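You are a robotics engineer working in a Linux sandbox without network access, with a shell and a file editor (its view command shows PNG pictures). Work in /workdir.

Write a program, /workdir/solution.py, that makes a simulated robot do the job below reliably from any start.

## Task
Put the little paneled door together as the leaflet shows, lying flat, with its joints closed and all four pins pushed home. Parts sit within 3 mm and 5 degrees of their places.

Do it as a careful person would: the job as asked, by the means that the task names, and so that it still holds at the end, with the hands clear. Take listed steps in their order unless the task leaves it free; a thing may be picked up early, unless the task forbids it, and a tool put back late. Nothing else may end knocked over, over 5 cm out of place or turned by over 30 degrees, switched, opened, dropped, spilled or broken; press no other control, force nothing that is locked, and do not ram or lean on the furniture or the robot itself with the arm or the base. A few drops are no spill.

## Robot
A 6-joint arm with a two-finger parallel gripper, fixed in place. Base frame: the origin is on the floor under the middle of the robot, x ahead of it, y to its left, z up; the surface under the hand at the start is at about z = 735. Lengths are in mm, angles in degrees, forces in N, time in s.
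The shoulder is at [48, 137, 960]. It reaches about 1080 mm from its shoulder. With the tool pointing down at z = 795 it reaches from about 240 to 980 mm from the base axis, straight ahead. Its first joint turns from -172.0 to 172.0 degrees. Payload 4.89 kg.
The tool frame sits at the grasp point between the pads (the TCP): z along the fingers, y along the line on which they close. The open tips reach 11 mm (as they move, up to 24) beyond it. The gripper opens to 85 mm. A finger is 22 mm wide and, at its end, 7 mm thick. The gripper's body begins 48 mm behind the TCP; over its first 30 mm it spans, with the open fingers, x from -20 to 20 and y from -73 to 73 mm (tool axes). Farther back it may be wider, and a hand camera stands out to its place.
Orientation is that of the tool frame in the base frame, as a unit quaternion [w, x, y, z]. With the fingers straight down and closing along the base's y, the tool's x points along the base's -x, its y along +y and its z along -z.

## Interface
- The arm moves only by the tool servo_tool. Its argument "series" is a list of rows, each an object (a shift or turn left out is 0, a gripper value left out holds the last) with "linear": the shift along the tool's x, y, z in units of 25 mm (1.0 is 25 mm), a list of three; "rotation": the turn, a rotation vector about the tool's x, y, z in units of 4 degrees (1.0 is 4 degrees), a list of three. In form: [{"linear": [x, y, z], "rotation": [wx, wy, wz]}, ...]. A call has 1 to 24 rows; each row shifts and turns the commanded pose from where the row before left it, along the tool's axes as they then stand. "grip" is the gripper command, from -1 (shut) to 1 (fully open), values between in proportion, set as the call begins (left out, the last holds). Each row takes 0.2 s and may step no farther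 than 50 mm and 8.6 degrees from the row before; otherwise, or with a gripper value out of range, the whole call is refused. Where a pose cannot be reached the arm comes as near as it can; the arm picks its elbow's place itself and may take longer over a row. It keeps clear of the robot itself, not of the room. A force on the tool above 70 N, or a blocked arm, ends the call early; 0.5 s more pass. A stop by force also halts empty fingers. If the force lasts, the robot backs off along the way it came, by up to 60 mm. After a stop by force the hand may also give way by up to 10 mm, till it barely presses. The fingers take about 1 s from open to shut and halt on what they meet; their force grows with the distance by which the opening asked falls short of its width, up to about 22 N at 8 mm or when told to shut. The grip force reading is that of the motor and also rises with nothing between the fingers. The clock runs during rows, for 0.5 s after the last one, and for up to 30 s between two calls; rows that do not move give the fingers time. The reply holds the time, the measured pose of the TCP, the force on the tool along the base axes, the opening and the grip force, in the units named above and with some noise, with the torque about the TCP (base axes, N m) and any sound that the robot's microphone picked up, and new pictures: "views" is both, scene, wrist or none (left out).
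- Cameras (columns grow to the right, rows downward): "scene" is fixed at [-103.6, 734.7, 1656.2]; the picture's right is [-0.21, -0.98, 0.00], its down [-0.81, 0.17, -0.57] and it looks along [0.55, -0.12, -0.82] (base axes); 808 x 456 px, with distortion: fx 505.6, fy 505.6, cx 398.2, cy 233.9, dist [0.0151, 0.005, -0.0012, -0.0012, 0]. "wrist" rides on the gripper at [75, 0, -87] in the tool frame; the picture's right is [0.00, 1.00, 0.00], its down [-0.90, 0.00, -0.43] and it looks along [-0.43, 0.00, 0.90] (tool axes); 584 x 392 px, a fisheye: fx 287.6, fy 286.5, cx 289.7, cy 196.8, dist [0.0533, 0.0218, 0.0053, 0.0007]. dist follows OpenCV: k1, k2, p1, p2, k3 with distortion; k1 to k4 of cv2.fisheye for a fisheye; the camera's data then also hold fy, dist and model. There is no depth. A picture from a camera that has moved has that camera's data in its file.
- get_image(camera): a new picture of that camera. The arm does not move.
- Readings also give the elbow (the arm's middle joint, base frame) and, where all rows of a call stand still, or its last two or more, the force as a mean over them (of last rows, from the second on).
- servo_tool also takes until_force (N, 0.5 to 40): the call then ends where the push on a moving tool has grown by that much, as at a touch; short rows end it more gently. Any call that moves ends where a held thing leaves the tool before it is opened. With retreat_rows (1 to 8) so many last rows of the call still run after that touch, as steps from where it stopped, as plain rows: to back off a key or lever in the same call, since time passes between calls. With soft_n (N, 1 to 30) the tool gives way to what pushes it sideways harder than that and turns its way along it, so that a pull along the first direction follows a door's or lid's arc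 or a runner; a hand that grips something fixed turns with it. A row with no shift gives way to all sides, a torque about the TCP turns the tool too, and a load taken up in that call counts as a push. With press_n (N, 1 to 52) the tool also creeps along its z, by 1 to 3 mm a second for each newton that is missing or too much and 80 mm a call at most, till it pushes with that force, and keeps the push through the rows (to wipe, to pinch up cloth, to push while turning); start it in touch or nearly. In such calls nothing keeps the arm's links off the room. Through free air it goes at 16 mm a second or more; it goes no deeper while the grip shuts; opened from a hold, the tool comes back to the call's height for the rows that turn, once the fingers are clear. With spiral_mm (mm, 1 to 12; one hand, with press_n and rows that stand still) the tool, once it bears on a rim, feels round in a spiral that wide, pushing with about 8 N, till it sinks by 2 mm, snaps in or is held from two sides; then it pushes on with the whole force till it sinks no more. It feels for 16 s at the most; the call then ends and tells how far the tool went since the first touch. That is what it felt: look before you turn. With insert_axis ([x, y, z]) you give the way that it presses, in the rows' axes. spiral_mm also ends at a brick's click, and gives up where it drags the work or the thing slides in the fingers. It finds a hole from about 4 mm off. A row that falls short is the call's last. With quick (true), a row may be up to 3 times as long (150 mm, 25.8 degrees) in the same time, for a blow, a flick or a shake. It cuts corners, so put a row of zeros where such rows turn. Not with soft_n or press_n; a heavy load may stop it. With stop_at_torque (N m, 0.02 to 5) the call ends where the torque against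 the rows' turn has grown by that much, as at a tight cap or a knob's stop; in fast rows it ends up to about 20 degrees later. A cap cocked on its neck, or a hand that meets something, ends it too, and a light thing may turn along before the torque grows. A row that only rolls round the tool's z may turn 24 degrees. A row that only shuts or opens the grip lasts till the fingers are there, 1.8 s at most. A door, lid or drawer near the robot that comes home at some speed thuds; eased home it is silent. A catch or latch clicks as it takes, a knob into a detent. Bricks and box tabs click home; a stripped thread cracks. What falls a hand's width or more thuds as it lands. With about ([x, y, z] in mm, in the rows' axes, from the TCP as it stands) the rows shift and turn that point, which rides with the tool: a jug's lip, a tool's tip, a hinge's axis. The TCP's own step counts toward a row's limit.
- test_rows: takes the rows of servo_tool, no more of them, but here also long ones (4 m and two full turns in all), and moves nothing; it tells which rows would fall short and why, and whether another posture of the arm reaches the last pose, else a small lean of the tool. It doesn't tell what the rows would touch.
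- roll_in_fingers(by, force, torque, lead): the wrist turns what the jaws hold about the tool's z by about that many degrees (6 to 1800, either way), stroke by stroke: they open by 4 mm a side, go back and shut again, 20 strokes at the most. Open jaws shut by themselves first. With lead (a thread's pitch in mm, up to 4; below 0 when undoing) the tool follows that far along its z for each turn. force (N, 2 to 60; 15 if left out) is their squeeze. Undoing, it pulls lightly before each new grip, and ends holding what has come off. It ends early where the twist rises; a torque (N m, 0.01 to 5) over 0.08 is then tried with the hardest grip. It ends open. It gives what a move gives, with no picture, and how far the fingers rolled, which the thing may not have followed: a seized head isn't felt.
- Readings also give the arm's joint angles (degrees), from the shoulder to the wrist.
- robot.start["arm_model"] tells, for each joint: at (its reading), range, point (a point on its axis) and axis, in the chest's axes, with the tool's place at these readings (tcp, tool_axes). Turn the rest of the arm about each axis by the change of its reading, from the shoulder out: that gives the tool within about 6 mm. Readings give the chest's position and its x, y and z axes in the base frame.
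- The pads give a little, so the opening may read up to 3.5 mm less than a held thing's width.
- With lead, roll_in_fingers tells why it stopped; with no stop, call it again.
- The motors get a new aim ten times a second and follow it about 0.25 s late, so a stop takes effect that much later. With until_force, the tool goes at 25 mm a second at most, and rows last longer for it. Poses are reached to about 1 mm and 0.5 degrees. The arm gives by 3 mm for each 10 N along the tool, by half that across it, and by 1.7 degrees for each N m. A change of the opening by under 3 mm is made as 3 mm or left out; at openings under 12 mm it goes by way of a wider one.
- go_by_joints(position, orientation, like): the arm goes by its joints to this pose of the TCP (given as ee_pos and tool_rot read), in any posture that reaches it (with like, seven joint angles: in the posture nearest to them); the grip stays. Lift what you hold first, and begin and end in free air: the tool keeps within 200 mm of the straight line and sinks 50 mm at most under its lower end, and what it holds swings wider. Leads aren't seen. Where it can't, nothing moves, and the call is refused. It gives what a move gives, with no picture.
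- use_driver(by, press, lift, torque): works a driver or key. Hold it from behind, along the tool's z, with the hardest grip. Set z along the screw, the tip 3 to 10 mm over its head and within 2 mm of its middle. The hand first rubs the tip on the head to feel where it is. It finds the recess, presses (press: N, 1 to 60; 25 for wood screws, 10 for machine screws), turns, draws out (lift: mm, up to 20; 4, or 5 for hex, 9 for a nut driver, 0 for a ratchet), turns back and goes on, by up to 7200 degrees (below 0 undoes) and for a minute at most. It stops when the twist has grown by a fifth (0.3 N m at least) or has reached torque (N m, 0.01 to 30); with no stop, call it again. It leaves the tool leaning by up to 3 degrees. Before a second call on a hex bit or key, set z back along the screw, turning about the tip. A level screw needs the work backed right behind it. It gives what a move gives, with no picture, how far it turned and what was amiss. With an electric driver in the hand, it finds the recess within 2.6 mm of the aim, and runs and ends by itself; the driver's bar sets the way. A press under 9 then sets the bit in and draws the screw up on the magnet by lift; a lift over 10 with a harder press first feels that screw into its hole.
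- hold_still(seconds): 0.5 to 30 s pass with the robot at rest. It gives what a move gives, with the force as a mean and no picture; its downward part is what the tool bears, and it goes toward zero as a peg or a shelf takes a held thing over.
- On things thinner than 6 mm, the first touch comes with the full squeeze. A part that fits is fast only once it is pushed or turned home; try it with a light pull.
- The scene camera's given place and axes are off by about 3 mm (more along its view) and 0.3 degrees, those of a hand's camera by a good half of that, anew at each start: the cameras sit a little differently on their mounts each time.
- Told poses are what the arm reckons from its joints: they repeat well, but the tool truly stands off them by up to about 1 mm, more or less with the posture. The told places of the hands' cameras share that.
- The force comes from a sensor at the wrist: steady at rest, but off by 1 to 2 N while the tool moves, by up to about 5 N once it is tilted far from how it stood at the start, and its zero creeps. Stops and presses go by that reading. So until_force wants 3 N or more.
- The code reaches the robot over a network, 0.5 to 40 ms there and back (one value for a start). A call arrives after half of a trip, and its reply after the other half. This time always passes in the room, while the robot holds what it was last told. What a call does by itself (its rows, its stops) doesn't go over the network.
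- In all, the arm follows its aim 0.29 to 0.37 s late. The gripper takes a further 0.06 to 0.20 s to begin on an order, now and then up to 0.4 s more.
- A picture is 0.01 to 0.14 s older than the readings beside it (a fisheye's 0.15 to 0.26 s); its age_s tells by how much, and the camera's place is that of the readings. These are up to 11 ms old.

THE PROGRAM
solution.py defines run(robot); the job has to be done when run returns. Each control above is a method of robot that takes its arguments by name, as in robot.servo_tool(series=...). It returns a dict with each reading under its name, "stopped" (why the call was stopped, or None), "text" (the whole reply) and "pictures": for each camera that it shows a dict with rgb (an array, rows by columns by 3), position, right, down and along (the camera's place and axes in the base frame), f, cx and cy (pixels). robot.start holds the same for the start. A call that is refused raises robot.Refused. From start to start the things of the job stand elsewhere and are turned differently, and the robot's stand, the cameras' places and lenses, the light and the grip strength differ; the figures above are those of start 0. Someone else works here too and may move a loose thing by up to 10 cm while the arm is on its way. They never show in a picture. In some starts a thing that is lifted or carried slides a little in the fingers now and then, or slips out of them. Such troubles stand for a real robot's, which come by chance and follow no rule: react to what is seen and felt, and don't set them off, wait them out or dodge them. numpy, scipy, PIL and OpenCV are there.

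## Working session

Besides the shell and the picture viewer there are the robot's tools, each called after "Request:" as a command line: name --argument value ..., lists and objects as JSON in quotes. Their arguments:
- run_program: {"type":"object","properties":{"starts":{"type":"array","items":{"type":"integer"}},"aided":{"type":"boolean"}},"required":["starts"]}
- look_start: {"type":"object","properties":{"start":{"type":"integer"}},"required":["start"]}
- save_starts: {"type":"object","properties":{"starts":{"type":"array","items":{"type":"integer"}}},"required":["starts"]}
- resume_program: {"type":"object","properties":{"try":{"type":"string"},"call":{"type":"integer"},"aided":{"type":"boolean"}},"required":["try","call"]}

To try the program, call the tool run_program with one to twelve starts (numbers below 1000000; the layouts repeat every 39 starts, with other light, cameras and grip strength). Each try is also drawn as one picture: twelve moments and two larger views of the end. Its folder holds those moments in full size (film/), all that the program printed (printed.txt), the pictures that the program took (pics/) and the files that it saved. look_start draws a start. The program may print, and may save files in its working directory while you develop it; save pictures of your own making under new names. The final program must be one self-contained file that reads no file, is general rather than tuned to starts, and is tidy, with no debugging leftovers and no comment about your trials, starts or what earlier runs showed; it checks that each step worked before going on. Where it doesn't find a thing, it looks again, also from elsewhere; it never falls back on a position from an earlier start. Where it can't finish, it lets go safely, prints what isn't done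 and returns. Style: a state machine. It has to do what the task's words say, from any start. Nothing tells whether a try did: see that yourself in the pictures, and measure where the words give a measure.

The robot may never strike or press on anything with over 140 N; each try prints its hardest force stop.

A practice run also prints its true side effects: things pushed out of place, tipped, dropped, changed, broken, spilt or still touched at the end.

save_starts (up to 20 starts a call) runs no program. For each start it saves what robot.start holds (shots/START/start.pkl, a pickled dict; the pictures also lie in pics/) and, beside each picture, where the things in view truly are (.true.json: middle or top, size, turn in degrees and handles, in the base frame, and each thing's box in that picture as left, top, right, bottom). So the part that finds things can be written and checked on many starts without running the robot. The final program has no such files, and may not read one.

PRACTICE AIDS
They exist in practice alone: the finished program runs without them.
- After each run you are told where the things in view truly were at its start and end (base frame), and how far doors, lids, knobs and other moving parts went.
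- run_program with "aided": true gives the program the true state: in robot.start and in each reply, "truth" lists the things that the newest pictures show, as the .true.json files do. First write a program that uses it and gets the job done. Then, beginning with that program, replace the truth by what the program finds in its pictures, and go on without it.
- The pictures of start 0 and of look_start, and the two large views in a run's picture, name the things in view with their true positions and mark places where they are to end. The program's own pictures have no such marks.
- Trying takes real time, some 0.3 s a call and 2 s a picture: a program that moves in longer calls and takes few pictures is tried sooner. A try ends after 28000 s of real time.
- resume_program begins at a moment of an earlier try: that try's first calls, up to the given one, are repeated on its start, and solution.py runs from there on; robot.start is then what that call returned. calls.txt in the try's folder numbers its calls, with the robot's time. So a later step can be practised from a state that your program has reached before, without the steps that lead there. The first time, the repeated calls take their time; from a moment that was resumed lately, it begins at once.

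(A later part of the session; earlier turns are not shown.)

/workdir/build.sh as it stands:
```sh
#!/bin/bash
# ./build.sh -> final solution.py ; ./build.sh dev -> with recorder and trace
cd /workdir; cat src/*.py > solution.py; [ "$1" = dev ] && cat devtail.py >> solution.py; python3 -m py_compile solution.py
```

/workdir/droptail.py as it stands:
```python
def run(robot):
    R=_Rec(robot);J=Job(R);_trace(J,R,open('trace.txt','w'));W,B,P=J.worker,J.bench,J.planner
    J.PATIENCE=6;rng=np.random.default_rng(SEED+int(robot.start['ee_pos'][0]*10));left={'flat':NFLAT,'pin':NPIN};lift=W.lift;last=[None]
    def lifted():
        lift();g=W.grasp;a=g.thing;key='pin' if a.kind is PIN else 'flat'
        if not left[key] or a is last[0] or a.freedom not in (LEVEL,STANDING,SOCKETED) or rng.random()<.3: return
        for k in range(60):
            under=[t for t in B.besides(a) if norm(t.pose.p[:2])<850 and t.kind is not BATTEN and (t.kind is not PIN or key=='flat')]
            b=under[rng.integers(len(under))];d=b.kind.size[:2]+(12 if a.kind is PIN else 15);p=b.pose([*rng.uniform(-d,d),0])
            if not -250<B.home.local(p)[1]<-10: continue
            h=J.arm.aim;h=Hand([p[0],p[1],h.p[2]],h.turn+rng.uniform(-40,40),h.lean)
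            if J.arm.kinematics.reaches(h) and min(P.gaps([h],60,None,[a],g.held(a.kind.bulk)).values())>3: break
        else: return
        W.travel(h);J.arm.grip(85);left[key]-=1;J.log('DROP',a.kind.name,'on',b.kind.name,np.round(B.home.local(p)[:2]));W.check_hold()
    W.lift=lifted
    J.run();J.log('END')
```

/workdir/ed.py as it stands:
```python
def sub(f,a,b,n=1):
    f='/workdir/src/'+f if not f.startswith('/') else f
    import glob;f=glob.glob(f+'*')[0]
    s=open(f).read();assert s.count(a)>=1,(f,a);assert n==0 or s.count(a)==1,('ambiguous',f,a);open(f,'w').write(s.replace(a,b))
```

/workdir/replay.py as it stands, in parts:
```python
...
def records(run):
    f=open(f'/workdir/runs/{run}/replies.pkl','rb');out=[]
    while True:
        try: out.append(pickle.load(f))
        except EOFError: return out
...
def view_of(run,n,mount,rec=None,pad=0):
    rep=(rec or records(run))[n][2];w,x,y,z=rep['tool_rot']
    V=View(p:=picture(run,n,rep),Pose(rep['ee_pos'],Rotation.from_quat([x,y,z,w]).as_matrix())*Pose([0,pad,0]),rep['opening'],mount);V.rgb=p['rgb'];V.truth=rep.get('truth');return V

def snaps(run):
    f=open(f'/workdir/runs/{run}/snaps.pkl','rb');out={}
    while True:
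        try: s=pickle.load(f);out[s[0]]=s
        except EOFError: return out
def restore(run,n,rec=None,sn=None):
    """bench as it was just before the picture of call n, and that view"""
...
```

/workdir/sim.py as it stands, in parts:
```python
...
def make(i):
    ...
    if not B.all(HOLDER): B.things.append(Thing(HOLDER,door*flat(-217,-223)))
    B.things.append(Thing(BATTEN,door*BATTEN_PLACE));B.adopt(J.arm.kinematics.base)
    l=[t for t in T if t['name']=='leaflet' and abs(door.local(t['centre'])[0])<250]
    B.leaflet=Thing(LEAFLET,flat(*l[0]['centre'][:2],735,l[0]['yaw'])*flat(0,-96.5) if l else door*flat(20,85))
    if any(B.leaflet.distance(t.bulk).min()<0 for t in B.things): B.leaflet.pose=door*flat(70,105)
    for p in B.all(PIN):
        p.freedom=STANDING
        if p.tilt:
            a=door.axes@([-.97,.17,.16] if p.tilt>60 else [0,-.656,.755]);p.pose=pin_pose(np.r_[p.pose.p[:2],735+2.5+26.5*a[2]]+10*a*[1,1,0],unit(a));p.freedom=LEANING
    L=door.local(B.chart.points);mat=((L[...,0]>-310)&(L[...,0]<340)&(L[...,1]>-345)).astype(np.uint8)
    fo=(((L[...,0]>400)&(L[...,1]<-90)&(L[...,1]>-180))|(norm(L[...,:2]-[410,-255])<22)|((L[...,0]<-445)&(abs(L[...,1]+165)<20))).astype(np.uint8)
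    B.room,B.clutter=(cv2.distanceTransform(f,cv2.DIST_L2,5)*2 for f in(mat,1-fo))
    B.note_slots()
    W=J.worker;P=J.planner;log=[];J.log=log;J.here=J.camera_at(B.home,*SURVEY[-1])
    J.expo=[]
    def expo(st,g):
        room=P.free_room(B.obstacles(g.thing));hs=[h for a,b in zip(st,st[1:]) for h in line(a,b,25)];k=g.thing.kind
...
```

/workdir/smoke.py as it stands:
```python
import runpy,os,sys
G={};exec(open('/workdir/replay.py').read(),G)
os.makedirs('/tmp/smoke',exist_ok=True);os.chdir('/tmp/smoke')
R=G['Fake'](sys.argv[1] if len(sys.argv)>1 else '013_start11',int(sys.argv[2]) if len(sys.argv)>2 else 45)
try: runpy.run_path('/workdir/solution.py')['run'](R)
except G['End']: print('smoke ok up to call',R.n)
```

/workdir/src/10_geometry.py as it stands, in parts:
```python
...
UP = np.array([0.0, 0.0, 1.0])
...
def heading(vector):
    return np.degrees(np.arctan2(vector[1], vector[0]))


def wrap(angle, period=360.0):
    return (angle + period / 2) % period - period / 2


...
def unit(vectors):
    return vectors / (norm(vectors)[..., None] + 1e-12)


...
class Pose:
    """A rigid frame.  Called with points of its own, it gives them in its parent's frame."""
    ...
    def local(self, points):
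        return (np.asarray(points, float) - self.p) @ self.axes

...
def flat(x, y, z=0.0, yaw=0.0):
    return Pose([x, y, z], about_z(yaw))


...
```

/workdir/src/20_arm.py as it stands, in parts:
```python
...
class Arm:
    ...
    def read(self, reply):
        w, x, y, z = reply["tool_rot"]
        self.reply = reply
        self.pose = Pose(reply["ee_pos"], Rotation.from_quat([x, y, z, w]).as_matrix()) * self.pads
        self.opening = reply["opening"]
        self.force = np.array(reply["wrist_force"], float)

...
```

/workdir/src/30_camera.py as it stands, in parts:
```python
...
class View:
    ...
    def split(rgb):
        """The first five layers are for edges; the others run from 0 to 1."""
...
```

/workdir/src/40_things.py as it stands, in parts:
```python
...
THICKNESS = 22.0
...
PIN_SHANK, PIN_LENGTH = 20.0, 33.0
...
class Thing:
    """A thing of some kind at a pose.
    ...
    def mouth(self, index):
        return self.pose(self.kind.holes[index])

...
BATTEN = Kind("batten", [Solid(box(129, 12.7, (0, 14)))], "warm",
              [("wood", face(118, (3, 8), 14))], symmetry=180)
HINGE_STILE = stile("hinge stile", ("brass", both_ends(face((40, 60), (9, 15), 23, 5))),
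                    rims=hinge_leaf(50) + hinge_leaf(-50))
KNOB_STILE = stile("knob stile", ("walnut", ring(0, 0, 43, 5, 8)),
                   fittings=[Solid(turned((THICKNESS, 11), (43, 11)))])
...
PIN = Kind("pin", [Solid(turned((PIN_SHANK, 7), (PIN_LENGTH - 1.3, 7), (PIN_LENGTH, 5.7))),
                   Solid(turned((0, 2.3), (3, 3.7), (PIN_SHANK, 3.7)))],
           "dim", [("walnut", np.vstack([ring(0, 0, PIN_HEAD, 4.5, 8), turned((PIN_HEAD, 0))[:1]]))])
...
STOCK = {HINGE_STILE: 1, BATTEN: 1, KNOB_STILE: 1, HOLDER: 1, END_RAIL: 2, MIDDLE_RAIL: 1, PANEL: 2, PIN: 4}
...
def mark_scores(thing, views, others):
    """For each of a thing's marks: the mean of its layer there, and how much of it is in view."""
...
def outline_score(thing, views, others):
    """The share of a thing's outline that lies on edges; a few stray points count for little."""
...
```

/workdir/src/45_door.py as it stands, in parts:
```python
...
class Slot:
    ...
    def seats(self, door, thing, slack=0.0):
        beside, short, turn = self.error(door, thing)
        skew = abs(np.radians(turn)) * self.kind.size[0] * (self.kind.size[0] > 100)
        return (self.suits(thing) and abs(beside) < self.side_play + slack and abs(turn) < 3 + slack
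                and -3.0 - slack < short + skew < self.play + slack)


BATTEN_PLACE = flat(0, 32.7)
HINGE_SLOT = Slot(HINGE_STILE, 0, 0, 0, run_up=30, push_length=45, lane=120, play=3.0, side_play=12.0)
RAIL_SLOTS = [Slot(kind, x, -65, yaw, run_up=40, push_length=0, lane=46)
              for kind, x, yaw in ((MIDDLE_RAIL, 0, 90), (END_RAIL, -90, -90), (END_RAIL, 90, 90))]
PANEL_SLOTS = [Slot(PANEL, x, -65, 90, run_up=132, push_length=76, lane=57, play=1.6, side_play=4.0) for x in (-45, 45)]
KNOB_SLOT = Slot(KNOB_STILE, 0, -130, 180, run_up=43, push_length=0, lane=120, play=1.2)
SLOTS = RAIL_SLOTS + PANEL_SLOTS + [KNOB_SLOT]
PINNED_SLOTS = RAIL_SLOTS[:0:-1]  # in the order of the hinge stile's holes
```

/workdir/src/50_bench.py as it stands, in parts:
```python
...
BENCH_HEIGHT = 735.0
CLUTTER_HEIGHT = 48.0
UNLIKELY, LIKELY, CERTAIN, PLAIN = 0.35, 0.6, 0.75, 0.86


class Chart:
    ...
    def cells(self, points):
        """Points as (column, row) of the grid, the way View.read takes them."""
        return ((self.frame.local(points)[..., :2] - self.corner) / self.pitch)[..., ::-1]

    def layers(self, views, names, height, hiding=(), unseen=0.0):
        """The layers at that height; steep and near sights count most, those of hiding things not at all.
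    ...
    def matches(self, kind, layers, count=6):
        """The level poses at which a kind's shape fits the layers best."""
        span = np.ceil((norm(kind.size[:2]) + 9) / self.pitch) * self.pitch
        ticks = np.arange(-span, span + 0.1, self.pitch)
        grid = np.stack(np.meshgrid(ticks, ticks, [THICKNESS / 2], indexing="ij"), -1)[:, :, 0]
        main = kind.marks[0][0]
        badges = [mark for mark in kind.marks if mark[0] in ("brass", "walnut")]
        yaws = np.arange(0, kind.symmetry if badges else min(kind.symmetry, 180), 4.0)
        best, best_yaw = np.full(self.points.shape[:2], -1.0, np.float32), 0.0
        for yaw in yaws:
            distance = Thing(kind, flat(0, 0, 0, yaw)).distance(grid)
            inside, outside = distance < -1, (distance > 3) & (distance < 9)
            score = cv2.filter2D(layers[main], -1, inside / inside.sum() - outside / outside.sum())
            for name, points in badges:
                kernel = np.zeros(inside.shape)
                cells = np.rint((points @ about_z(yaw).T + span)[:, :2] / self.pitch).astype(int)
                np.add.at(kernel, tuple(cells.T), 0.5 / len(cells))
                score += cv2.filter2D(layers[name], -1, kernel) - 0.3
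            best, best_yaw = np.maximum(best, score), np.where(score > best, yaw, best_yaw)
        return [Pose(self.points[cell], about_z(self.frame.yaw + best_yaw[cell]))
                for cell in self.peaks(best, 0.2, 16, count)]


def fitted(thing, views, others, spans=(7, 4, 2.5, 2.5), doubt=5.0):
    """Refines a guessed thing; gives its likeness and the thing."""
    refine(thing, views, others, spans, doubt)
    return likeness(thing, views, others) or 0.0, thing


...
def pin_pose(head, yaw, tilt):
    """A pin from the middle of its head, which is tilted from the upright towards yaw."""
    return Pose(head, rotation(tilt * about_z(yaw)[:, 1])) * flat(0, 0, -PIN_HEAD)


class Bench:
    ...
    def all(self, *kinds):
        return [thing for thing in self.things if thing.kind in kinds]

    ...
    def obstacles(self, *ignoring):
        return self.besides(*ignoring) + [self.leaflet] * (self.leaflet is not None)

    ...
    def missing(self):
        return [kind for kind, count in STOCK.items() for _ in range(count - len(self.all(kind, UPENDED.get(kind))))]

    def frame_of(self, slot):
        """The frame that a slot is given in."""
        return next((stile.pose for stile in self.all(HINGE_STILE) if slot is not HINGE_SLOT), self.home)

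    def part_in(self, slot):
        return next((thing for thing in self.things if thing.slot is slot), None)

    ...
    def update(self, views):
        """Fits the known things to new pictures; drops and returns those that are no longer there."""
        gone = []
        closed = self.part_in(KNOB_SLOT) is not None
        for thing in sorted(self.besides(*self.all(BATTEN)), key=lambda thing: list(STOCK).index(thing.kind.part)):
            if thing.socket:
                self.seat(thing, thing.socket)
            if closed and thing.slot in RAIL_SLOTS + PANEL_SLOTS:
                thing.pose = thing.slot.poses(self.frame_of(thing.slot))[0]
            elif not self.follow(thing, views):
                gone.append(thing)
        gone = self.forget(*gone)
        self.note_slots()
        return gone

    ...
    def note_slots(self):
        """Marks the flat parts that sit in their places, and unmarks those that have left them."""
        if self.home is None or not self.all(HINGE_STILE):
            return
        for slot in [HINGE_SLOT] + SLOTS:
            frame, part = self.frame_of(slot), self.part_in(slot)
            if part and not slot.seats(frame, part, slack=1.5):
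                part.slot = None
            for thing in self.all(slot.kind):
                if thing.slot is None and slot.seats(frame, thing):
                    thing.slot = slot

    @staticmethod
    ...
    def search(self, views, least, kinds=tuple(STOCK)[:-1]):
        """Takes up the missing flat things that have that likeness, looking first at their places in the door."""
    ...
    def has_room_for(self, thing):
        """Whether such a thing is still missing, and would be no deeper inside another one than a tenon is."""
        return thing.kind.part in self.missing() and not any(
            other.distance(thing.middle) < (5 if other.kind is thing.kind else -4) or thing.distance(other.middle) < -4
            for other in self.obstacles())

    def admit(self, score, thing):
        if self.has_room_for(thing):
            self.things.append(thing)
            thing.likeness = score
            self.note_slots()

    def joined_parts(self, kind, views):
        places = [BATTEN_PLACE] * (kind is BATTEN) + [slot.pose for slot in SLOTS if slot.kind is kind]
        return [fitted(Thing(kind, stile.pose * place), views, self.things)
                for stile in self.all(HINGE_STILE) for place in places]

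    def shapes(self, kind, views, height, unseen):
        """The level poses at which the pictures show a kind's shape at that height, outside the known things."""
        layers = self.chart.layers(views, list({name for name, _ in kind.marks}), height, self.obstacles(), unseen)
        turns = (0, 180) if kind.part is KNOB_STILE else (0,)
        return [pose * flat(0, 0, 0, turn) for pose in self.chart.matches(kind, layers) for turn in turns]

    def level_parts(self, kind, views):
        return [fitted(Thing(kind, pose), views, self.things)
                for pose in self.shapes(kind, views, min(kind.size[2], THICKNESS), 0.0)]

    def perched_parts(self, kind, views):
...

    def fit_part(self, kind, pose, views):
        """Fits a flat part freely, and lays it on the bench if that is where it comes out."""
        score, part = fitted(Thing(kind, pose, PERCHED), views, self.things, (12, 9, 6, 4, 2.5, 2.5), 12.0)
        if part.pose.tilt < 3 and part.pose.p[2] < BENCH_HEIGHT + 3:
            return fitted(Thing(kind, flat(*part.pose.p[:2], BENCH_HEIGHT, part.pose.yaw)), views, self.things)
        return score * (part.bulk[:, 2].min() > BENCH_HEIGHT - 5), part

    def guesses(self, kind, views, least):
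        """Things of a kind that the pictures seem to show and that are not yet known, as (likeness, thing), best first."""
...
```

View /workdir/v/a.png

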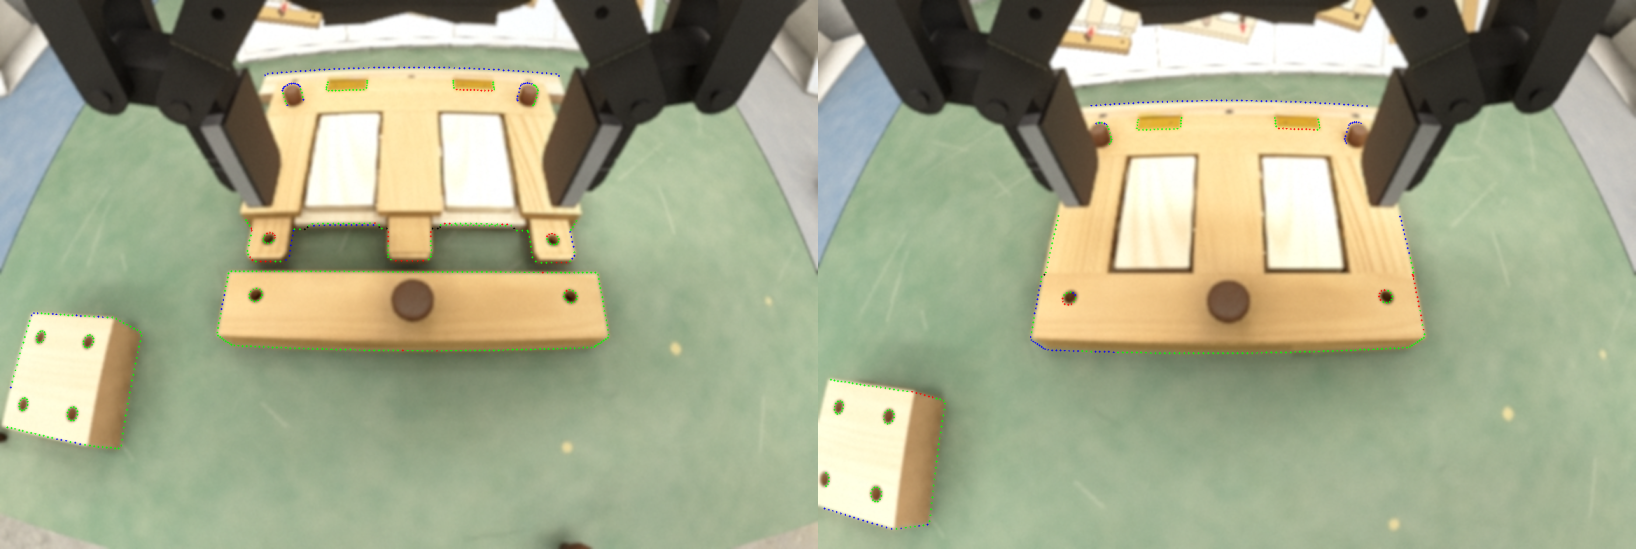

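```bash
cd /workdir; export OMP_NUM_THREADS=1 OPENBLAS_NUM_THREADS=1; python3 - <<'P'
exec(open('ed.py').read())
sub('45','SLOTS = RAIL_SLOTS + PANEL_SLOTS + [KNOB_SLOT]','INNER_SLOTS = RAIL_SLOTS + PANEL_SLOTS\nSLOTS = INNER_SLOTS + [KNOB_SLOT]')
sub('50','thing.slot in RAIL_SLOTS + PANEL_SLOTS','thing.slot in INNER_SLOTS')
sub('50','''        for slot in [HINGE_SLOT] + SLOTS:
            frame, part = self.frame_of(slot), self.part_in(slot)
            if part and not slot.seats(frame, part, slack=1.5):
                part.slot = None
            for thing in self.all(slot.kind):
                if thing.slot is None and slot.seats(frame, thing):
                    thing.slot = slot
''','''        for slot in [HINGE_SLOT, KNOB_SLOT] + INNER_SLOTS:
            frame, part, slack = self.frame_of(slot), self.part_in(slot), 3.0 * self.locked(slot)
            if part and not slot.seats(frame, part, slack + 1.5):
                part.slot = None
            for thing in self.all(slot.kind):
                if thing.slot is None and slot.seats(frame, thing, slack):
                    thing.slot = slot

    def locked(self, slot):
        """Whether a pin or the knob stile holds the part in a slot, so that it cannot be a little way out."""
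        pinned = [PINNED_SLOTS[pin.socket[1]] for pin in self.all(PIN) if pin.slot and pin.socket[0].kind is HINGE_STILE]
        return slot in pinned or (slot in INNER_SLOTS and self.part_in(KNOB_SLOT) is not None)
''')
s=open('sim.py').read()
s=s.replace("p.pose=pin_pose(np.r_[p.pose.p[:2],735+2.5+26.5*a[2]]+10*a*[1,1,0],unit(a))","p.pose=pin_pose(np.r_[p.pose.p[:2],735+2.5+26.5*a[2]]+10*a*[1,1,0],heading(a),np.degrees(np.arccos(unit(a)[2])))")
open('sim.py','w').write(s)
P
sed -i 's/J.PATIENCE=6;//' droptail.py; ./build.sh dev; python3 smoke.py 026_start28 30 | tail -3
```

```text
smoke ok up to call 30
```

Request:
resume_program --try "028_start51" --call 341

```text
start 51: the program ran to its end; ended at 7024 s after 1893 calls; force stops 0; side effects: none; picture: runs/029_start51/film.png
truly, at the start (base frame, mm): knob stile middle [467.0, 603.0, 756.0], turned 83.0 degrees; drilled end rail middle [424.0, 799.0, 746.0], turned -33.0 degrees; drilled end rail middle [697.0, 558.0, 746.0], turned 137.0 degrees; double-grooved rail middle [724.0, 396.0, 746.0], turned 127.0 degrees; raised panel middle [394.0, 964.0, 746.0], turned 138.0 degrees; raised panel middle [559.0, 423.0, 746.0], turned 177.0 degrees; walnut pin middle [418.0, 416.0, 751.0], turned 59.0 degrees; walnut pin middle [372.0, 858.0, 751.0], turned -35.0 degrees; walnut pin middle [226.0, 798.0, 751.0], turned -124.0 degrees; walnut pin middle [313.0, 964.0, 751.0], turned 33.0 degrees; turned spacer middle [688.0, 258.0, 755.0], turned -51.0 degrees; turned spacer middle [721.0, 192.0, 755.0], turned -51.0 degrees; large drill bushing middle [772.0, 301.0, 757.0], turned -51.0 degrees; small drill bushing middle [799.0, 268.0, 757.0], turned -51.0 degrees; medium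 drill bushing middle [794.0, 345.0, 757.0], turned -51.0 degrees; bushing holder middle [803.0, 298.0, 748.0], turned -51.0 degrees
truly, at the end (base frame, mm): knob stile middle [627.0, 455.0, 756.0], turned 69.0 degrees; drilled end rail middle [465.0, 749.0, 746.0], turned -56.0 degrees; drilled end rail middle [565.0, 600.0, 746.0], turned 124.0 degrees; double-grooved rail middle [515.0, 674.0, 746.0], turned 125.0 degrees; raised panel middle [491.0, 711.0, 746.0], turned 124.0 degrees; raised panel middle [541.0, 638.0, 746.0], turned 125.0 degrees; walnut pin middle [616.0, 634.0, 753.0], turned 79.0 degrees; walnut pin middle [514.0, 783.0, 753.0], turned -62.0 degrees; walnut pin middle [353.0, 701.0, 742.0], turned 104.0 degrees; walnut pin middle [313.0, 964.0, 751.0], turned 33.0 degrees; small drill bushing middle [799.0, 268.0, 757.0], turned -51.0 degrees; medium drill bushing middle [846.0, 279.0, 757.0], turned -51.0 degrees; small drill bushing middle [820.0, 312.0, 757.0], turned -52.0 degrees; large drill bushing middle [772.0, 301.0, 757.0], turned -51.0 degrees; bushing holder middle [803.0, 298.0, 748.0], turned -51.0 degrees; medium drill bushing middle [794.0, 345.0, 757.0], turned -51.0 degrees
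truly, parts that move: brown mailer right inner wall turns from 90 (shut) to 0 (open) degrees: -0 at the start, -0 to -0 on the way, -0 at the end; brown mailer right wall top turns from 90 (shut) to 0 (open) degrees: -0 at the start, -0 to -0 on the way, -0 at the end; brown mailer right outer wall turns from 90 (shut) to 0 (open) degrees: -0 at the start, -0 to -0 on the way, -0 at the end; brown mailer right back ear turns from 90 (shut) to 0 (open) degrees: 0 at the start, 0 to 0 on the way, 0 at the end; brown mailer right front ear turns from 90 (shut) to 0 (open) degrees: -0 at the start, -0 to -0 on the way, -0 at the end; brown mailer right lid wing turns from 90 (shut) to 0 (open) degrees: 0 at the start, 0 to 0 on the way, 0 at the end; brown mailer front wall turns from 90 (shut) to 0 (open) degrees: 0 at the start, 0 to 0 on the way, 0 at the end
While laying a fallen part flat: the pin is not where it was.
While finding the parts: the hinge stile is not to be seen.
While finding the parts: the hinge stile is not to be seen.
While finding the parts: the hinge stile is not to be seen.
While finding the parts: the hinge stile is not to be seen.
While finding the parts: the hinge stile is not to be seen.
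While finding the parts: the hinge stile is not to be seen.
While finding the parts: the hinge stile is not to be seen.
While finding the parts: the hinge stile is not to be seen.
While finding the parts: the hinge stile is not to be seen.
Not done: hinge stile, middle rail, end rail, end rail, panel, panel, knob stile, pin, pin, pin, pin
```

Request:
resume_program --try "028_start51" --call 313

```text
start 51: the program ran to its end; ended at 7503 s after 2051 calls; force stops 0; side effects: none; picture: runs/030_start51/film.png
truly, at the start (base frame, mm): knob stile middle [467.0, 603.0, 756.0], turned 83.0 degrees; drilled end rail middle [424.0, 799.0, 746.0], turned -33.0 degrees; drilled end rail middle [697.0, 558.0, 746.0], turned 137.0 degrees; double-grooved rail middle [724.0, 396.0, 746.0], turned 127.0 degrees; raised panel middle [394.0, 964.0, 746.0], turned 138.0 degrees; raised panel middle [559.0, 423.0, 746.0], turned 177.0 degrees; walnut pin middle [418.0, 416.0, 751.0], turned 59.0 degrees; walnut pin middle [372.0, 858.0, 751.0], turned -35.0 degrees; walnut pin middle [226.0, 798.0, 751.0], turned -124.0 degrees; walnut pin middle [313.0, 964.0, 751.0], turned 33.0 degrees; turned spacer middle [688.0, 258.0, 755.0], turned -51.0 degrees; turned spacer middle [721.0, 192.0, 755.0], turned -51.0 degrees; large drill bushing middle [772.0, 301.0, 757.0], turned -51.0 degrees; small drill bushing middle [799.0, 268.0, 757.0], turned -51.0 degrees; medium drill bushing middle [794.0, 345.0, 757.0], turned -51.0 degrees; bushing holder middle [803.0, 298.0, 748.0], turned -51.0 degrees
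truly, at the end (base frame, mm): knob stile middle [477.0, 636.0, 756.0], turned 128.0 degrees; drilled end rail middle [472.0, 747.0, 746.0], turned -51.0 degrees; drilled end rail middle [584.0, 606.0, 746.0], turned 129.0 degrees; raised panel middle [501.0, 712.0, 746.0], turned 129.0 degrees; raised panel middle [557.0, 642.0, 746.0], turned 128.0 degrees; walnut pin middle [519.0, 784.0, 753.0], turned -57.0 degrees; walnut pin middle [488.0, 446.0, 742.0], turned -24.0 degrees; walnut pin middle [313.0, 964.0, 751.0], turned 33.0 degrees; cherry sample middle [183.0, 997.0, 743.0], turned -55.0 degrees; pin holder middle [268.0, 745.0, 750.0], turned -51.0 degrees; oak sample middle [233.0, 1094.0, 743.0], turned -46.0 degrees; brown mailer right inner wall middle [89.0, 1045.0, 736.0], turned to -0.0 degrees (shut 90.0, open 0.0); brown mailer right wall top middle [71.0, 1068.0, 736.0], turned to -0.0 degrees (shut 90.0, open 0.0); brown mailer right outer wall middle [53.0, 1091.0, 736.0], turned to -0.0 degrees (shut 90.0, open 0.0); brown mailer right back ear middle [108.0, 1145.0, 736.0], turned to 0.0 degrees (shut 90.0, open 0.0); brown mailer right front ear middle [-12.0, 1050.0, 736.0], turned to -0.0 degrees (shut 90.0, open 0.0)
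truly, parts that move: brown mailer right inner wall turns from 90 (shut) to 0 (open) degrees: -0 at the start, -0 to -0 on the way, -0 at the end; brown mailer right wall top turns from 90 (shut) to 0 (open) degrees: -0 at the start, -0 to -0 on the way, -0 at the end; brown mailer right outer wall turns from 90 (shut) to 0 (open) degrees: -0 at the start, -0 to -0 on the way, -0 at the end; brown mailer right front ear turns from 90 (shut) to 0 (open) degrees: -0 at the start, -0 to -0 on the way, -0 at the end; brown mailer right back ear turns from 90 (shut) to 0 (open) degrees: 0 at the start, 0 to 0 on the way, 0 at the end; brown mailer back wall turns from 90 (shut) to 0 (open) degrees: -0 at the start, -0 to -0 on the way, -0 at the end; brown mailer lid turns from 90 (shut) to 0 (open) degrees: -0 at the start, -0 to -0 on the way, -0 at the end; brown mailer front wall turns from 90 (shut) to 0 (open) degrees: 0 at the start, 0 to 0 on the way, 0 at the end
While finding the parts: the hinge stile is not to be seen.
While finding the parts: the hinge stile is not to be seen.
While finding the parts: the hinge stile is not to be seen.
While finding the parts: the hinge stile is not to be seen.
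While finding the parts: the hinge stile is not to be seen.
While finding the parts: the hinge stile is not to be seen.
While finding the parts: the hinge stile is not to be seen.
While finding the parts: the hinge stile is not to be seen.
While finding the parts: the hinge stile is not to be seen.
While finding the parts: the hinge stile is not to be seen.
Not done: hinge stile, middle rail, end rail, end rail, panel, panel, knob stile, pin, pin, pin, pin
```

```bash
cd /workdir; export OMP_NUM_THREADS=1 OPENBLAS_NUM_THREADS=1; head -40 runs/029_start51/trace.txt | cut -c1-170; head -30 runs/030_start51/trace.txt | cut -c1-170; cat f7.py; du -sh runs; df -h . | tail -1
```

```text
 19  712s EXAMINE knob stile(-0.2,-131.6,-178.9d) L-
 26  758s   examined
 26  758s EXAMINE upended end rail(-450.8,-144.2,-3.0d,PERCHED z5 t24) L-
 34  789s   examined
 34  789s EXAMINE upended middle rail(-450.8,-144.2,-3.0d,PERCHED z5 t24) L-
 44  830s   examined
 44  830s EXAMINE pin(-475.8,-119.0,z33.0,t180) L-
 56  882s   examined
 56  882s EXAMINE pin(-104.4,5.9,z8.1,t42) L-
 62  897s   examined
 62  897s EXAMINE pin(-436.9,-151.3,z2.5,t73) L-
 70  920s   examined
 87  964s EXAMINE hinge stile(-0.0,1.3,-0.2d) L-
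 93 1006s   examined
 93 1006s EXAMINE knob stile(-0.0,-132.3,-179.2d) L-
100 1044s   examined
100 1044s EXAMINE knob stile(1.0,-134.7,-178.6d,PERCHED z9 t7) L-
107 1061s   examined knob stile(0.2,-133.1,-179.0d,PERCHED z1 t4) L0.83
107 1061s EXAMINE end rail(-90.1,-59.0,90.4d) L-
113 1092s   examined
113 1092s EXAMINE end rail(90.1,-59.2,89.3d) L-
120 1110s   examined
120 1110s EXAMINE middle rail(90.0,-58.3,89.6d) L-
127 1140s   examined
127 1140s EXAMINE middle rail(-90.1,-37.0,89.7d) L-
133 1155s   examined
133 1155s EXAMINE middle rail(90.0,-35.4,90.5d) L-
140 1172s   examined
140 1172s EXAMINE middle rail(94.7,-78.4,86.7d,PERCHED z6 t18) L-
147 1189s   examined
147 1189s EXAMINE middle rail(-90.0,-60.9,90.0d) L-
153 1204s   examined
153 1204s EXAMINE middle rail(93.3,-47.6,88.8d,PERCHED z4 t10) L-
160 1220s   examined
160 1220s EXAMINE middle rail(-95.4,-35.2,85.2d,PERCHED z9 t25) L-
166 1236s   examined
166 1236s EXAMINE panel(-33.5,-75.2,89.7d,PERCHED z21 t18) L-
173 1262s   examined
173 1262s EXAMINE panel(-37.7,-71.2,90.7d,PERCHED z8 t9) L-
180 1278s   examined
 17  670s EXAMINE knob stile(-0.2,-128.4,179.9d,PERCHED z-1 t3) L-
 24  716s   examined
 24  716s EXAMINE upended end rail(-451.2,-144.0,-3.2d,PERCHED z3 t24) L-
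 32  750s   examined
 32  750s EXAMINE upended middle rail(-451.2,-144.0,-3.2d,PERCHED z3 t24) L-
 42  790s   examined
 42  790s EXAMINE pin(147.2,-224.5,z7.0,t90) L-
 49  818s   examined pin(147.0,-224.4,z7.0,t90) L0.89
 49  818s EXAMINE pin(-504.6,-118.5,z7.0,t90) L-
 59  855s   examined
 59  855s EXAMINE pin(-105.0,1.9,z6.4,t37) L-
 65  871s   examined pin(-90.1,-4.1,z0.0,t0) L0.62
 65  871s EXAMINE pin(90.5,-5.0,z0.0,t0) L-
 72  888s   examined pin(89.7,-4.5,z0.0,t0) L0.67
 87  922s EXAMINE hinge stile(-0.1,1.5,-0.2d) L-
 93  965s   examined
 93  965s EXAMINE knob stile(-0.2,-129.3,179.9d) L-
100 1004s   examined
100 1004s EXAMINE knob stile(1.3,-130.4,-179.5d,PERCHED z12 t8) L-
107 1022s   examined
107 1022s EXAMINE middle rail(-90.1,-43.7,89.7d) L-
113 1065s   examined
113 1065s EXAMINE middle rail(-92.7,-77.5,91.9d,PERCHED z3 t8) L-
120 1082s   examined
120 1082s EXAMINE panel(34.9,-72.5,89.7d,PERCHED z14 t6) L-
127 1106s   examined
127 1106s EXAMINE pin(-89.9,-4.0,z0.0,t0) L-
133 1130s   examined
133 1130s EXAMINE pin(90.1,-4.5,z0.0,t0) L-
140 1147s   examined pin(89.8,-4.3,z0.0,t0) L0.66
exec(open('replay.py').read())
run=sys.argv[1];lo,hi=map(int,sys.argv[2:4]);kind=globals()[sys.argv[4]];rec=records(run);sn=snaps(run)
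ns=[n for n in sorted(sn) if lo<=n<=hi];print(ns)
B,_=restore(run,ns[0],rec,sn);Vs=[view_of(run,n,B.mount,rec,sn[n][2]) for n in ns]
B.update(Vs);B.search(Vs,PLAIN);print([k.name for k in B.missing()])
t0=time.time();G=B.guesses(kind,Vs,.3);print(time.time()-t0)
for s,t in G: print(round(s,2),t.kind.name,B.home.local(t.pose.p),round(t.pose.tilt),round(t.pose.yaw),B.has_room_for(t),np.round(mark_scores(t,Vs,B.things),2).tolist(),round(outline_score(t,Vs,B.things),2))
t=G[0][1]
grid([overlay(V,[t]+B.things) for V in sorted(Vs,key=lambda V:norm(V.frame.p-t.middle))[:2]],2,.6)
3.3G	runs
/dev/vda        252G  4.8G   77G   6% /
```

```bash
cd /workdir; export OMP_NUM_THREADS=1 OPENBLAS_NUM_THREADS=1; python3 - <<'P'
exec(open('ed.py').read())
sub('50','''        return [fitted(Thing(kind, stile.pose * place), views, self.things)
                for stile in self.all(HINGE_STILE) for place in places]
''','''        return [self.fit_level(kind, stile.pose * place, views) for stile in self.all(HINGE_STILE) for place in places]
''')
sub('50','''        return [fitted(Thing(kind, pose), views, self.things)
                for pose in self.shapes(kind, views, min(kind.size[2], THICKNESS), 0.0)]
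''','''        return [self.fit_level(kind, pose, views) for pose in self.shapes(kind, views, min(kind.size[2], THICKNESS), 0.0)]
''')
sub('50','''            return fitted(Thing(kind, flat(*part.pose.p[:2], BENCH_HEIGHT, part.pose.yaw)), views, self.things)
''','''            return self.fit_level(kind, flat(*part.pose.p[:2], BENCH_HEIGHT, part.pose.yaw), views)
''')
sub('50','''    def fit_part(self, kind, pose, views):
''','''    def fit_level(self, kind, pose, views):
        """Fits a thing that lies flat.  In a door that is nearly whole, its joints are not expected to show."""
        score, part = fitted(Thing(kind, pose), views, self.things)
        door = part.pose if kind is HINGE_STILE else self.frame_of(KNOB_SLOT)
        slots = [slot for slot in [HINGE_SLOT] + SLOTS if door and not slot.seats(door, part, slack=3.0)]
        if len(slots) == len(SLOTS):
            fellows = [Thing(slot.kind, door * slot.pose) for slot in slots]
            fellows = [fellow for fellow in fellows if mark_scores(fellow, views, [])[0][0] > LIKELY]
            if len(fellows) >= 4:
                return fitted(part, views, self.things + fellows + [Thing(BATTEN, door * BATTEN_PLACE)])
        return score, part

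    def fit_part(self, kind, pose, views):
''')
P
cat > g5.py <<'P'
# search from scratch on a recorded survey
exec(open('replay.py').read())
run=sys.argv[1];lo,hi=map(int,sys.argv[2:4]);rec=records(run);sn=snaps(run)
ns=[n for n in sorted(sn) if lo<=n<=hi];print(ns)
B,_=restore(run,ns[0],rec,sn);Vs=[view_of(run,n,B.mount,rec,sn[n][2]) for n in ns]
B.things=B.all(BATTEN);t0=time.time();B.search(Vs,PLAIN);print(time.time()-t0,[k.name for k in B.missing()])
for t in B.things: print(t.kind.name,B.home.local(t.pose.p),round(wrap(t.pose.yaw-B.home.yaw),1),round(t.likeness or 0,2),bool(t.slot))
for k in set(B.missing()):
  for s,t in B.guesses(k,Vs,.5): print(round(s,2),t.kind.name,B.home.local(t.pose.p),round(t.pose.tilt),B.has_room_for(t),t.socket and t.socket[1],np.round(mark_scores(t,Vs,B.things),2).tolist(),round(outline_score(t,Vs,B.things),2))
P
python3 g5.py 028_start51 342 355; python3 g5.py 028_start48 263 276;  python3 g5.py 028_start55 159 172
```

```text
[343, 345, 347, 349, 351, 353, 355]
11.76033329963684 ['hinge stile', 'end rail', 'middle rail', 'pin', 'pin', 'pin', 'pin']
batten [ 0.  32.7  0. ] 0.0 0 False
knob stile [   0.02 -131.77    0.  ] -178.8 0.98 False
pin holder [-216.07 -224.52    0.  ] -0.1 0.97 False
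end rail [ 89.83 -65.41   0.  ] 89.6 1.0 False
panel [-45.98 -67.48   0.  ] 90.0 1.0 False
panel [ 47.1  -68.42   0.  ] 89.9 1.0 False
1.0 middle rail [  0.08 -64.02   0.  ] 0 True None [[1.0, 4.97], [1.0, 2.0], [1.0, 2.0]] 0.14
0.64 upended middle rail [-452.06 -144.13    3.22] 25 True None [[0.58, 1.07]] 0.64
0.6 middle rail [-89.71 -39.87   0.  ] 0 True None [[0.96, 5.33], [0.54, 4.2], [0.91, 4.5]] 0.6
0.64 upended end rail [-452.06 -144.13    3.22] 25 True None [[0.58, 1.07]] 0.64
0.6 end rail [-89.83 -63.57   0.  ] 0 True None [[0.99, 5.78], [0.5, 1.5], [0.66, 2.12]] 0.6
0.51 end rail [-436.23 -134.93   11.57] 15 True None [[0.78, 1.5], [0.55, 1.3], [0.42, 1.0]] 0.51
1.0 pin [-358.02  -52.52    0.  ] 0 True None [[1.0, 4.0]] 1.0
0.96 pin [90.65 -5.07  0.  ] 0 True None [[1.0, 3.67]] 0.81
0.78 pin [-475.72 -119.17   33.  ] 180 True None [[0.86, 1.33]] 0.67
0.74 pin [ -82.06 -112.38    0.  ] 0 True None [[1.0, 5.78]] 0.72
0.65 pin [-105.12    2.42    6.96] 38 True None [[1.0, 3.78]] 0.73
0.65 pin [-463.75 -121.49    0.  ] 0 True None [[0.97, 1.22]] 0.63
0.62 pin [143.35 157.8    4.04] 46 False None [[0.55, 1.0]] 0.7
0.59 pin [-153.17  170.38    0.78] 43 False None [[0.58, 1.0]] 0.67
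[264, 266, 268, 270, 272, 274, 276]
15.690659523010254 ['hinge stile', 'end rail', 'middle rail', 'pin', 'pin', 'pin', 'pin']
batten [ 0.  32.7  0. ] 0.0 0 False
knob stile [  -0.26 -129.74    0.  ] -179.9 0.99 False
pin holder [-214.83 -226.17    0.  ] 0.4 0.98 False
end rail [ 89.7  -61.96   0.  ] 90.1 0.99 False
panel [ 46.81 -67.99   0.  ] 90.2 1.0 False
panel [-47.25 -67.78   0.  ] 90.2 1.0 False
1.0 middle rail [  0.41 -64.01   0.  ] 0 True None [[1.0, 6.33], [1.0, 3.1], [1.0, 3.0]] 0.1
0.52 middle rail [-90.12 -40.66   0.  ] 0 True None [[0.95, 5.94], [1.0, 2.9], [0.99, 5.12]] 0.52
0.72 hinge stile [-0.65  0.95  0.  ] 0 True None [[1.0, 6.0], [0.99, 5.07], [1.0, 6.0]] 0.57
1.0 pin [  84.38 -306.1     0.  ] 0 True None [[0.99, 3.0]] 1.0
1.0 pin [-284.11 -274.07    0.  ] 0 True None [[0.98, 4.0]] 1.0
0.97 pin [89.83 -4.24  0.  ] 0 True None [[1.0, 5.33]] 0.93
0.65 pin [-476.98 -120.31   33.  ] 180 True None [[0.99, 2.0]] 0.57
0.6 pin [-99.46  11.41   5.86] 41 True None [[0.99, 5.78]] 0.68
0.55 pin [-478.9  -150.62   33.  ] 180 True None [[1.0, 2.0]] 0.63
0.52 pin [-438.72 -125.37   33.  ] 180 True None [[1.0, 2.0]] 0.54
[162, 164, 166, 168, 170, 172]
9.391302585601807 ['hinge stile', 'end rail', 'end rail', 'middle rail', 'pin', 'pin', 'pin', 'pin']
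batten [ 0.  32.7  0. ] 0.0 0 False
knob stile [ 191.64 -177.04    0.  ] 85.8 1.0 False
pin holder [-214.78 -225.53    0.  ] 0.1 1.0 False
panel [-343.91  -76.39    0.  ] 70.9 0.95 False
panel [ 279.51 -222.51    0.  ] 87.5 0.92 False
0.77 middle rail [ -0.56 -64.96   0.  ] 0 True None [[0.99, 5.64], [1.0, 5.8], [1.0, 6.0]] 0.77
0.65 upended middle rail [ 433.98 -196.      3.38] 12 True None [[0.92, 0.57]] 0.65
0.56 middle rail [ 89.35 -71.3    0.  ] 0 True None [[1.0, 4.81], [0.61, 4.9], [0.96, 5.0]] 0.56
0.55 upended middle rail [ 446.02 -116.43    5.62] 1 True None [[0.73, 0.57]] 0.55
0.75 end rail [ 88.64 -65.31   0.32] 4 True None [[1.0, 4.81], [0.68, 4.7], [0.82, 5.0]] 0.75
0.75 end rail [-90.85 -64.79   0.  ] 0 True None [[1.0, 4.83], [0.67, 4.2], [0.86, 4.5]] 0.75
0.65 upended end rail [ 433.98 -196.      3.38] 12 True None [[0.92, 0.57]] 0.65
0.55 upended end rail [ 446.02 -116.43    5.62] 1 True None [[0.73, 0.57]] 0.55
0.55 hinge stile [-0.42  0.15  0.  ] 0 True None [[1.0, 5.0], [1.0, 4.5], [1.0, 4.75]] 0.55
1.0 pin [-242.06  -67.36    0.  ] 0 True None [[1.0, 3.67]] 1.0
1.0 pin [-171.22 -143.45    0.  ] 0 True None [[1.0, 5.0]] 1.0
0.83 pin [-156.44  282.36    4.6 ] 43 True None [[0.65, 0.67]] 0.91
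0.72 pin [100.52   9.36   6.33] 42 True None [[1.0, 4.22]] 0.8
0.64 pin [490.61 -90.39   3.04] 79 True None [[0.72, 1.0]] 0.64
0.63 pin [-90.65  -5.09   0.  ] 0 True None [[1.0, 4.78]] 0.59
0.62 pin [-476.51 -120.37   33.  ] 180 True None [[0.99, 2.0]] 0.67
0.55 pin [-476.89 -150.29   33.  ] 180 True None [[1.0, 2.0]] 0.65
```

```bash
cd /workdir; export OMP_NUM_THREADS=1 OPENBLAS_NUM_THREADS=1; python3 - <<'P'
exec(open('ed.py').read())
sub('50','''        badges = [mark for mark in kind.marks if mark[0] in ("brass", "walnut")]
''','''        badges = [mark for mark in kind.marks if mark[0] in BADGE_WEIGHTS]
''')
sub('50','''                np.add.at(kernel, tuple(cells.T), 0.5 / len(cells))
                score += cv2.filter2D(layers[name], -1, kernel) - 0.3
''','''                np.add.at(kernel, tuple(cells.T), 1 / len(cells))
                score += BADGE_WEIGHTS[name] * (cv2.filter2D(layers[name], -1, kernel) - 0.6)
''')
sub('50','''UNLIKELY, LIKELY, CERTAIN, PLAIN = 0.35, 0.6, 0.75, 0.86
''','''UNLIKELY, LIKELY, CERTAIN, PLAIN = 0.35, 0.6, 0.75, 0.86
BADGE_WEIGHTS = {"brass": 1.5, "walnut": 0.5}
''')
s=open('src/50_bench.py').read()
a=s.index('    def fit_level(self');b=s.index('    def fit_part(self')
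s=s[:a]+'''    def fit_level(self, kind, pose, views):
        """Fits a thing that lies flat; a part of the door is judged among those that seem to be joined to it."""
        score, part = fitted(Thing(kind, pose), views, self.things)
        fellows = self.fellows(part, views)
        return fitted(part, views, self.things + fellows) if fellows else (score, part)

    def fellows(self, part, views):
        """The other parts and pins whose faces show at their places in the door, if that part is at its own."""
        stiles = [part] if part.kind is HINGE_STILE else self.all(HINGE_STILE)
        places = [(slot, stile.pose) for stile in stiles for slot in [HINGE_SLOT] + SLOTS]
        others = [Thing(slot.kind, door * slot.pose) for slot, door in places if not slot.seats(door, part, slack=3.0)]
        if len(others) == len(places):
            return []
        others += [Thing(PIN, Pose(stile.mouth(index) - PIN_SHANK * UP)) for stile in others + [part]
                   if stile.kind in (HINGE_STILE, KNOB_STILE) for index in (0, 1)]
        return [other for other in others if mark_scores(other, views, [])[0][0] > LIKELY]

'''+s[b:]
open('src/50_bench.py','w').write(s)
P
cat > g6.py <<'P'
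# search from scratch on all recorded mid-job surveys
exec(open('replay.py').read())
import re
cases=[]
for f in sorted(glob.glob('runs/02[4-8]*/trace.txt')):
    run=f.split('/')[1];L=open(f).read().split('\n');seen=set()
    for i,l in enumerate(L):
        if 'SETBACK' in l:
            j=next((j for j in range(i+1,len(L)) if 'SURVEY' in L[j]),None)
            if j is None: continue
            k=sum('SET' in x and 'SETBACK' not in x for x in L[j+1:j+14] if x[10:].startswith('      '))
            if k>1 and k not in seen: seen.add(k);cases.append((run,int(l.split()[0]),int(L[j].split()[0]),k))
for run,lo,hi,k in cases[int(sys.argv[1])::int(sys.argv[2])]:
    rec=records(run);sn=snaps(run);ns=[n for n in sorted(sn) if lo<n<=hi][:7]
    B,_=restore(run,ns[0],rec,sn);Vs=[view_of(run,n,B.mount,rec,sn[n][2]) for n in ns]
    B0,_=restore(run,min(n for n in sn if n>hi),rec,sn) if max(sn)>hi else (B,0)
    want=sorted(t.kind.name for t in B0.things if t.slot and t.kind is not PIN)
    B.things=B.all(BATTEN);B.search(Vs,PLAIN);extra=''
    for kind in list(STOCK)[:-1]:
        if kind in B.missing():
            for s,t in B.guesses(kind,Vs,LIKELY):
                if B.has_room_for(t): extra+=f' +{kind.name} {s:.2f}';(s>=CERTAIN) and B.admit(s,t)
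    got=sorted(t.kind.name for t in B.things if t.slot)
    print(run,lo,len(want),'OK' if got==want else f'GOT {len(got)}','hinge',[round(t.likeness,2) for t in B.all(HINGE_STILE)],extra,[k.name for k in B.missing() if k is not PIN],flush=True)
P
(python3 g6.py 0 2 > g6a.txt 2>&1 &  python3 g6.py 1 2 > g6b.txt 2>&1; wait); cat g6a.txt g6b.txt | sort
```

```text
024_start2 706 4 OK hinge [np.float64(1.0)]  +pin holder 0.85 []
024_start2 864 7 OK hinge [np.float64(0.99)]  []
026_start26 226 4 OK hinge [np.float64(0.99)]  []
026_start27 50 2 OK hinge [np.float64(1.0)]  []
026_start29 164 4 OK hinge [np.float64(1.0)]  []
026_start30 148 4 OK hinge [np.float64(1.0)]  []
026_start33 316 7 GOT 6 hinge [np.float64(0.99)]  []
026_start33 96 3 OK hinge [np.float64(1.0)]  []
026_start35 220 4 OK hinge [np.float64(0.99)]  []
026_start35 285 5 GOT 4 hinge [np.float64(0.99)]  +panel 1.00 []
026_start35 339 6 OK hinge [np.float64(0.99)]  []
026_start35 60 2 OK hinge [np.float64(1.0)]  []
026_start38 206 5 OK hinge [np.float64(1.0)]  []
027_start40 151 4 OK hinge [np.float64(0.99)]  []
027_start40 217 5 OK hinge [np.float64(0.99)]  []
027_start40 314 6 OK hinge [np.float64(0.99)]  []
027_start41 161 4 OK hinge [np.float64(1.0)]  +pin holder 0.83 []
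027_start50 252 6 OK hinge [np.float64(0.99)]  []
027_start60 123 4 OK hinge [np.float64(0.99)]  +pin holder 0.84 []
027_start60 218 4 OK hinge [np.float64(0.99)]  []
027_start60 348 7 GOT 5 hinge [np.float64(0.99)]  []
028_start42 223 5 OK hinge [np.float64(1.0)]  []
028_start44 250 6 GOT 5 hinge [np.float64(0.99)]  []
028_start48 262 6 GOT 7 hinge [np.float64(0.99)]  []
028_start48 276 7 GOT 6 hinge [np.float64(0.99)]  []
028_start51 105 4 OK hinge [np.float64(1.0)]  +hinge stile 1.00 +end rail 0.99 +end rail 0.99 +middle rail 1.00 []
028_start51 278 7 OK hinge [np.float64(0.99)]  +hinge stile 0.99 +knob stile 0.99 +end rail 0.97 +end rail 0.97 +middle rail 1.00 +panel 1.00 +panel 1.00 []
028_start51 341 6 GOT 0 hinge []  +knob stile 0.78 +end rail 0.64 +middle rail 0.64 ['hinge stile', 'end rail', 'end rail', 'middle rail', 'panel', 'panel']
028_start55 158 4 OK hinge [np.float64(1.0)]  []
028_start55 288 7 OK hinge [np.float64(1.0)]  []
028_start56 121 3 OK hinge [np.float64(1.0)]  []
028_start56 214 4 OK hinge [np.float64(1.0)]  []
028_start57 288 7 OK hinge [np.float64(1.0)]  []
028_start57 65 2 OK hinge [np.float64(1.0)]  []
028_start58 176 4 OK hinge [np.float64(0.99)]  +pin holder 0.83 []
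```

```bash
cd /workdir; export OMP_NUM_THREADS=1 OPENBLAS_NUM_THREADS=1; (python3 g5.py 027_start60 349 362 | grep -v ' pin \[';  python3 g5.py 028_start44 251 264| grep -v ' pin \[' ) > g6a.txt & cat > g7.py <<'P'
exec(open('replay.py').read())
run=sys.argv[1];lo,hi=map(int,sys.argv[2:4]);rec=records(run);sn=snaps(run)
ns=[n for n in sorted(sn) if lo<=n<=hi];print(ns)
B,_=restore(run,ns[0],rec,sn);Vs=[view_of(run,n,B.mount,rec,sn[n][2]) for n in ns]
B.things=B.all(BATTEN)
for p in B.shapes(HINGE_STILE,Vs,22,0.):
    s,t=B.fit_level(HINGE_STILE,p,Vs);print(B.home.local(p.p),round(wrap(p.yaw-B.home.yaw)),round(s,2),B.home.local(t.pose.p),round(wrap(t.pose.yaw-B.home.yaw),1),np.round(mark_scores(t,Vs,B.things),2).tolist(),len(B.fellows(t,Vs)))
P
python3 g7.py 028_start51 342 355; wait; cat g6a.txt
```

```text
[343, 345, 347, 349, 351, 353, 355]
[352, 354, 356, 358, 360, 362]
4.894049644470215 ['pin', 'pin', 'pin', 'pin']
batten [-0.  32.7  0. ] 0.0 0 False
hinge stile [0.67 0.4  0.  ] -0.0 0.99 True
knob stile [   0.32 -130.51    0.  ] -179.4 0.99 False
pin holder [-214.31 -225.67    0.  ] 0.0 0.92 False
end rail [-89.45 -63.92   0.  ] -90.0 1.0 True
end rail [ 90.43 -61.19   0.  ] 89.7 0.95 False
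middle rail [  2.66 -64.58   0.  ] 89.6 1.0 True
panel [-44.35 -64.58   0.  ] 90.0 1.0 True
panel [ 45.65 -64.61   0.  ] 90.0 1.0 True
[254, 256, 258, 260, 262, 264]
8.10357928276062 ['pin', 'pin', 'pin', 'pin']
batten [ 0.  32.7  0. ] 0.0 0 False
hinge stile [-0.21  0.67  0.  ] -0.2 0.99 True
knob stile [ 250.09 -101.65    0.  ] -60.4 1.0 False
pin holder [-214.58 -225.43    0.  ] 0.5 0.99 False
end rail [-90.14 -65.06   0.  ] -89.9 0.99 False
end rail [ 89.77 -65.24   0.  ] 89.8 0.99 True
middle rail [  0.06 -64.82   0.  ] 89.4 0.95 True
panel [ 44.52 -64.11   0.  ] 89.8 0.99 True
panel [-45.51 -64.04   0.  ] 90.2 0.95 True
```

```bash
cd /workdir; export OMP_NUM_THREADS=1 OPENBLAS_NUM_THREADS=1; python3 - <<'P'
exec(open('ed.py').read())
sub('50','''        layers = self.chart.layers(views, list({name for name, _ in kind.marks}), height, self.obstacles(), unseen)
''','''        hiding = self.obstacles(*self.all(BATTEN)) if kind is HINGE_STILE else self.obstacles()
        layers = self.chart.layers(views, list({name for name, _ in kind.marks}), height, hiding, unseen)
''')
sub('50','''        places = [BATTEN_PLACE] * (kind is BATTEN) + [slot.pose for slot in SLOTS if slot.kind is kind]
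''','''        if kind is HINGE_STILE:
            return [self.fit_level(kind, self.home, views)] if self.home else []
        places = [BATTEN_PLACE] * (kind is BATTEN) + [slot.pose for slot in SLOTS if slot.kind is kind]
''')
sub('50','''        closed = self.part_in(KNOB_SLOT) is not None
''','')
sub('50','if closed and thing.slot in INNER_SLOTS:','if thing.slot in INNER_SLOTS and self.closed():')
sub('50','(slot in INNER_SLOTS and self.part_in(KNOB_SLOT) is not None)','(slot in INNER_SLOTS and self.closed())')
sub('50','''    def locked(self, slot):''','''    def closed(self):
        """Whether the knob stile is on, or very nearly so."""
        return any(KNOB_SLOT.seats(self.frame_of(KNOB_SLOT), stile, slack=3.0) for stile in self.all(KNOB_STILE))

    def locked(self, slot):''')
P
grep -n "closed()" src/*.py; (python3 g6.py 0 2 > g6a.txt 2>&1 &  python3 g6.py 1 2 > g6b.txt 2>&1; wait); cat g6a.txt g6b.txt | sort | grep -v 'OK hinge.*)\]  \[\]'
```

```text
src/50_bench.py:209:            if thing.slot in INNER_SLOTS and self.closed():
src/50_bench.py:254:        return slot in pinned or (slot in INNER_SLOTS and self.closed())
024_start2 706 4 OK hinge [np.float64(1.0)]  +pin holder 0.85 []
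026_start33 316 7 GOT 6 hinge [np.float64(1.0)]  []
026_start35 285 5 GOT 4 hinge [np.float64(1.0)]  +panel 1.00 []
027_start41 161 4 OK hinge [np.float64(1.0)]  +pin holder 0.83 []
027_start60 123 4 OK hinge [np.float64(0.99)]  +pin holder 0.84 []
027_start60 348 7 GOT 6 hinge [np.float64(1.0)]  []
028_start44 250 6 GOT 5 hinge [np.float64(0.99)]  []
028_start48 262 6 GOT 7 hinge [np.float64(1.0)]  []
028_start48 276 7 GOT 6 hinge [np.float64(0.99)]  []
028_start51 341 6 OK hinge [np.float64(1.0)]  +knob stile 0.98 []
028_start58 176 4 OK hinge [np.float64(0.99)]  +pin holder 0.83 []
```

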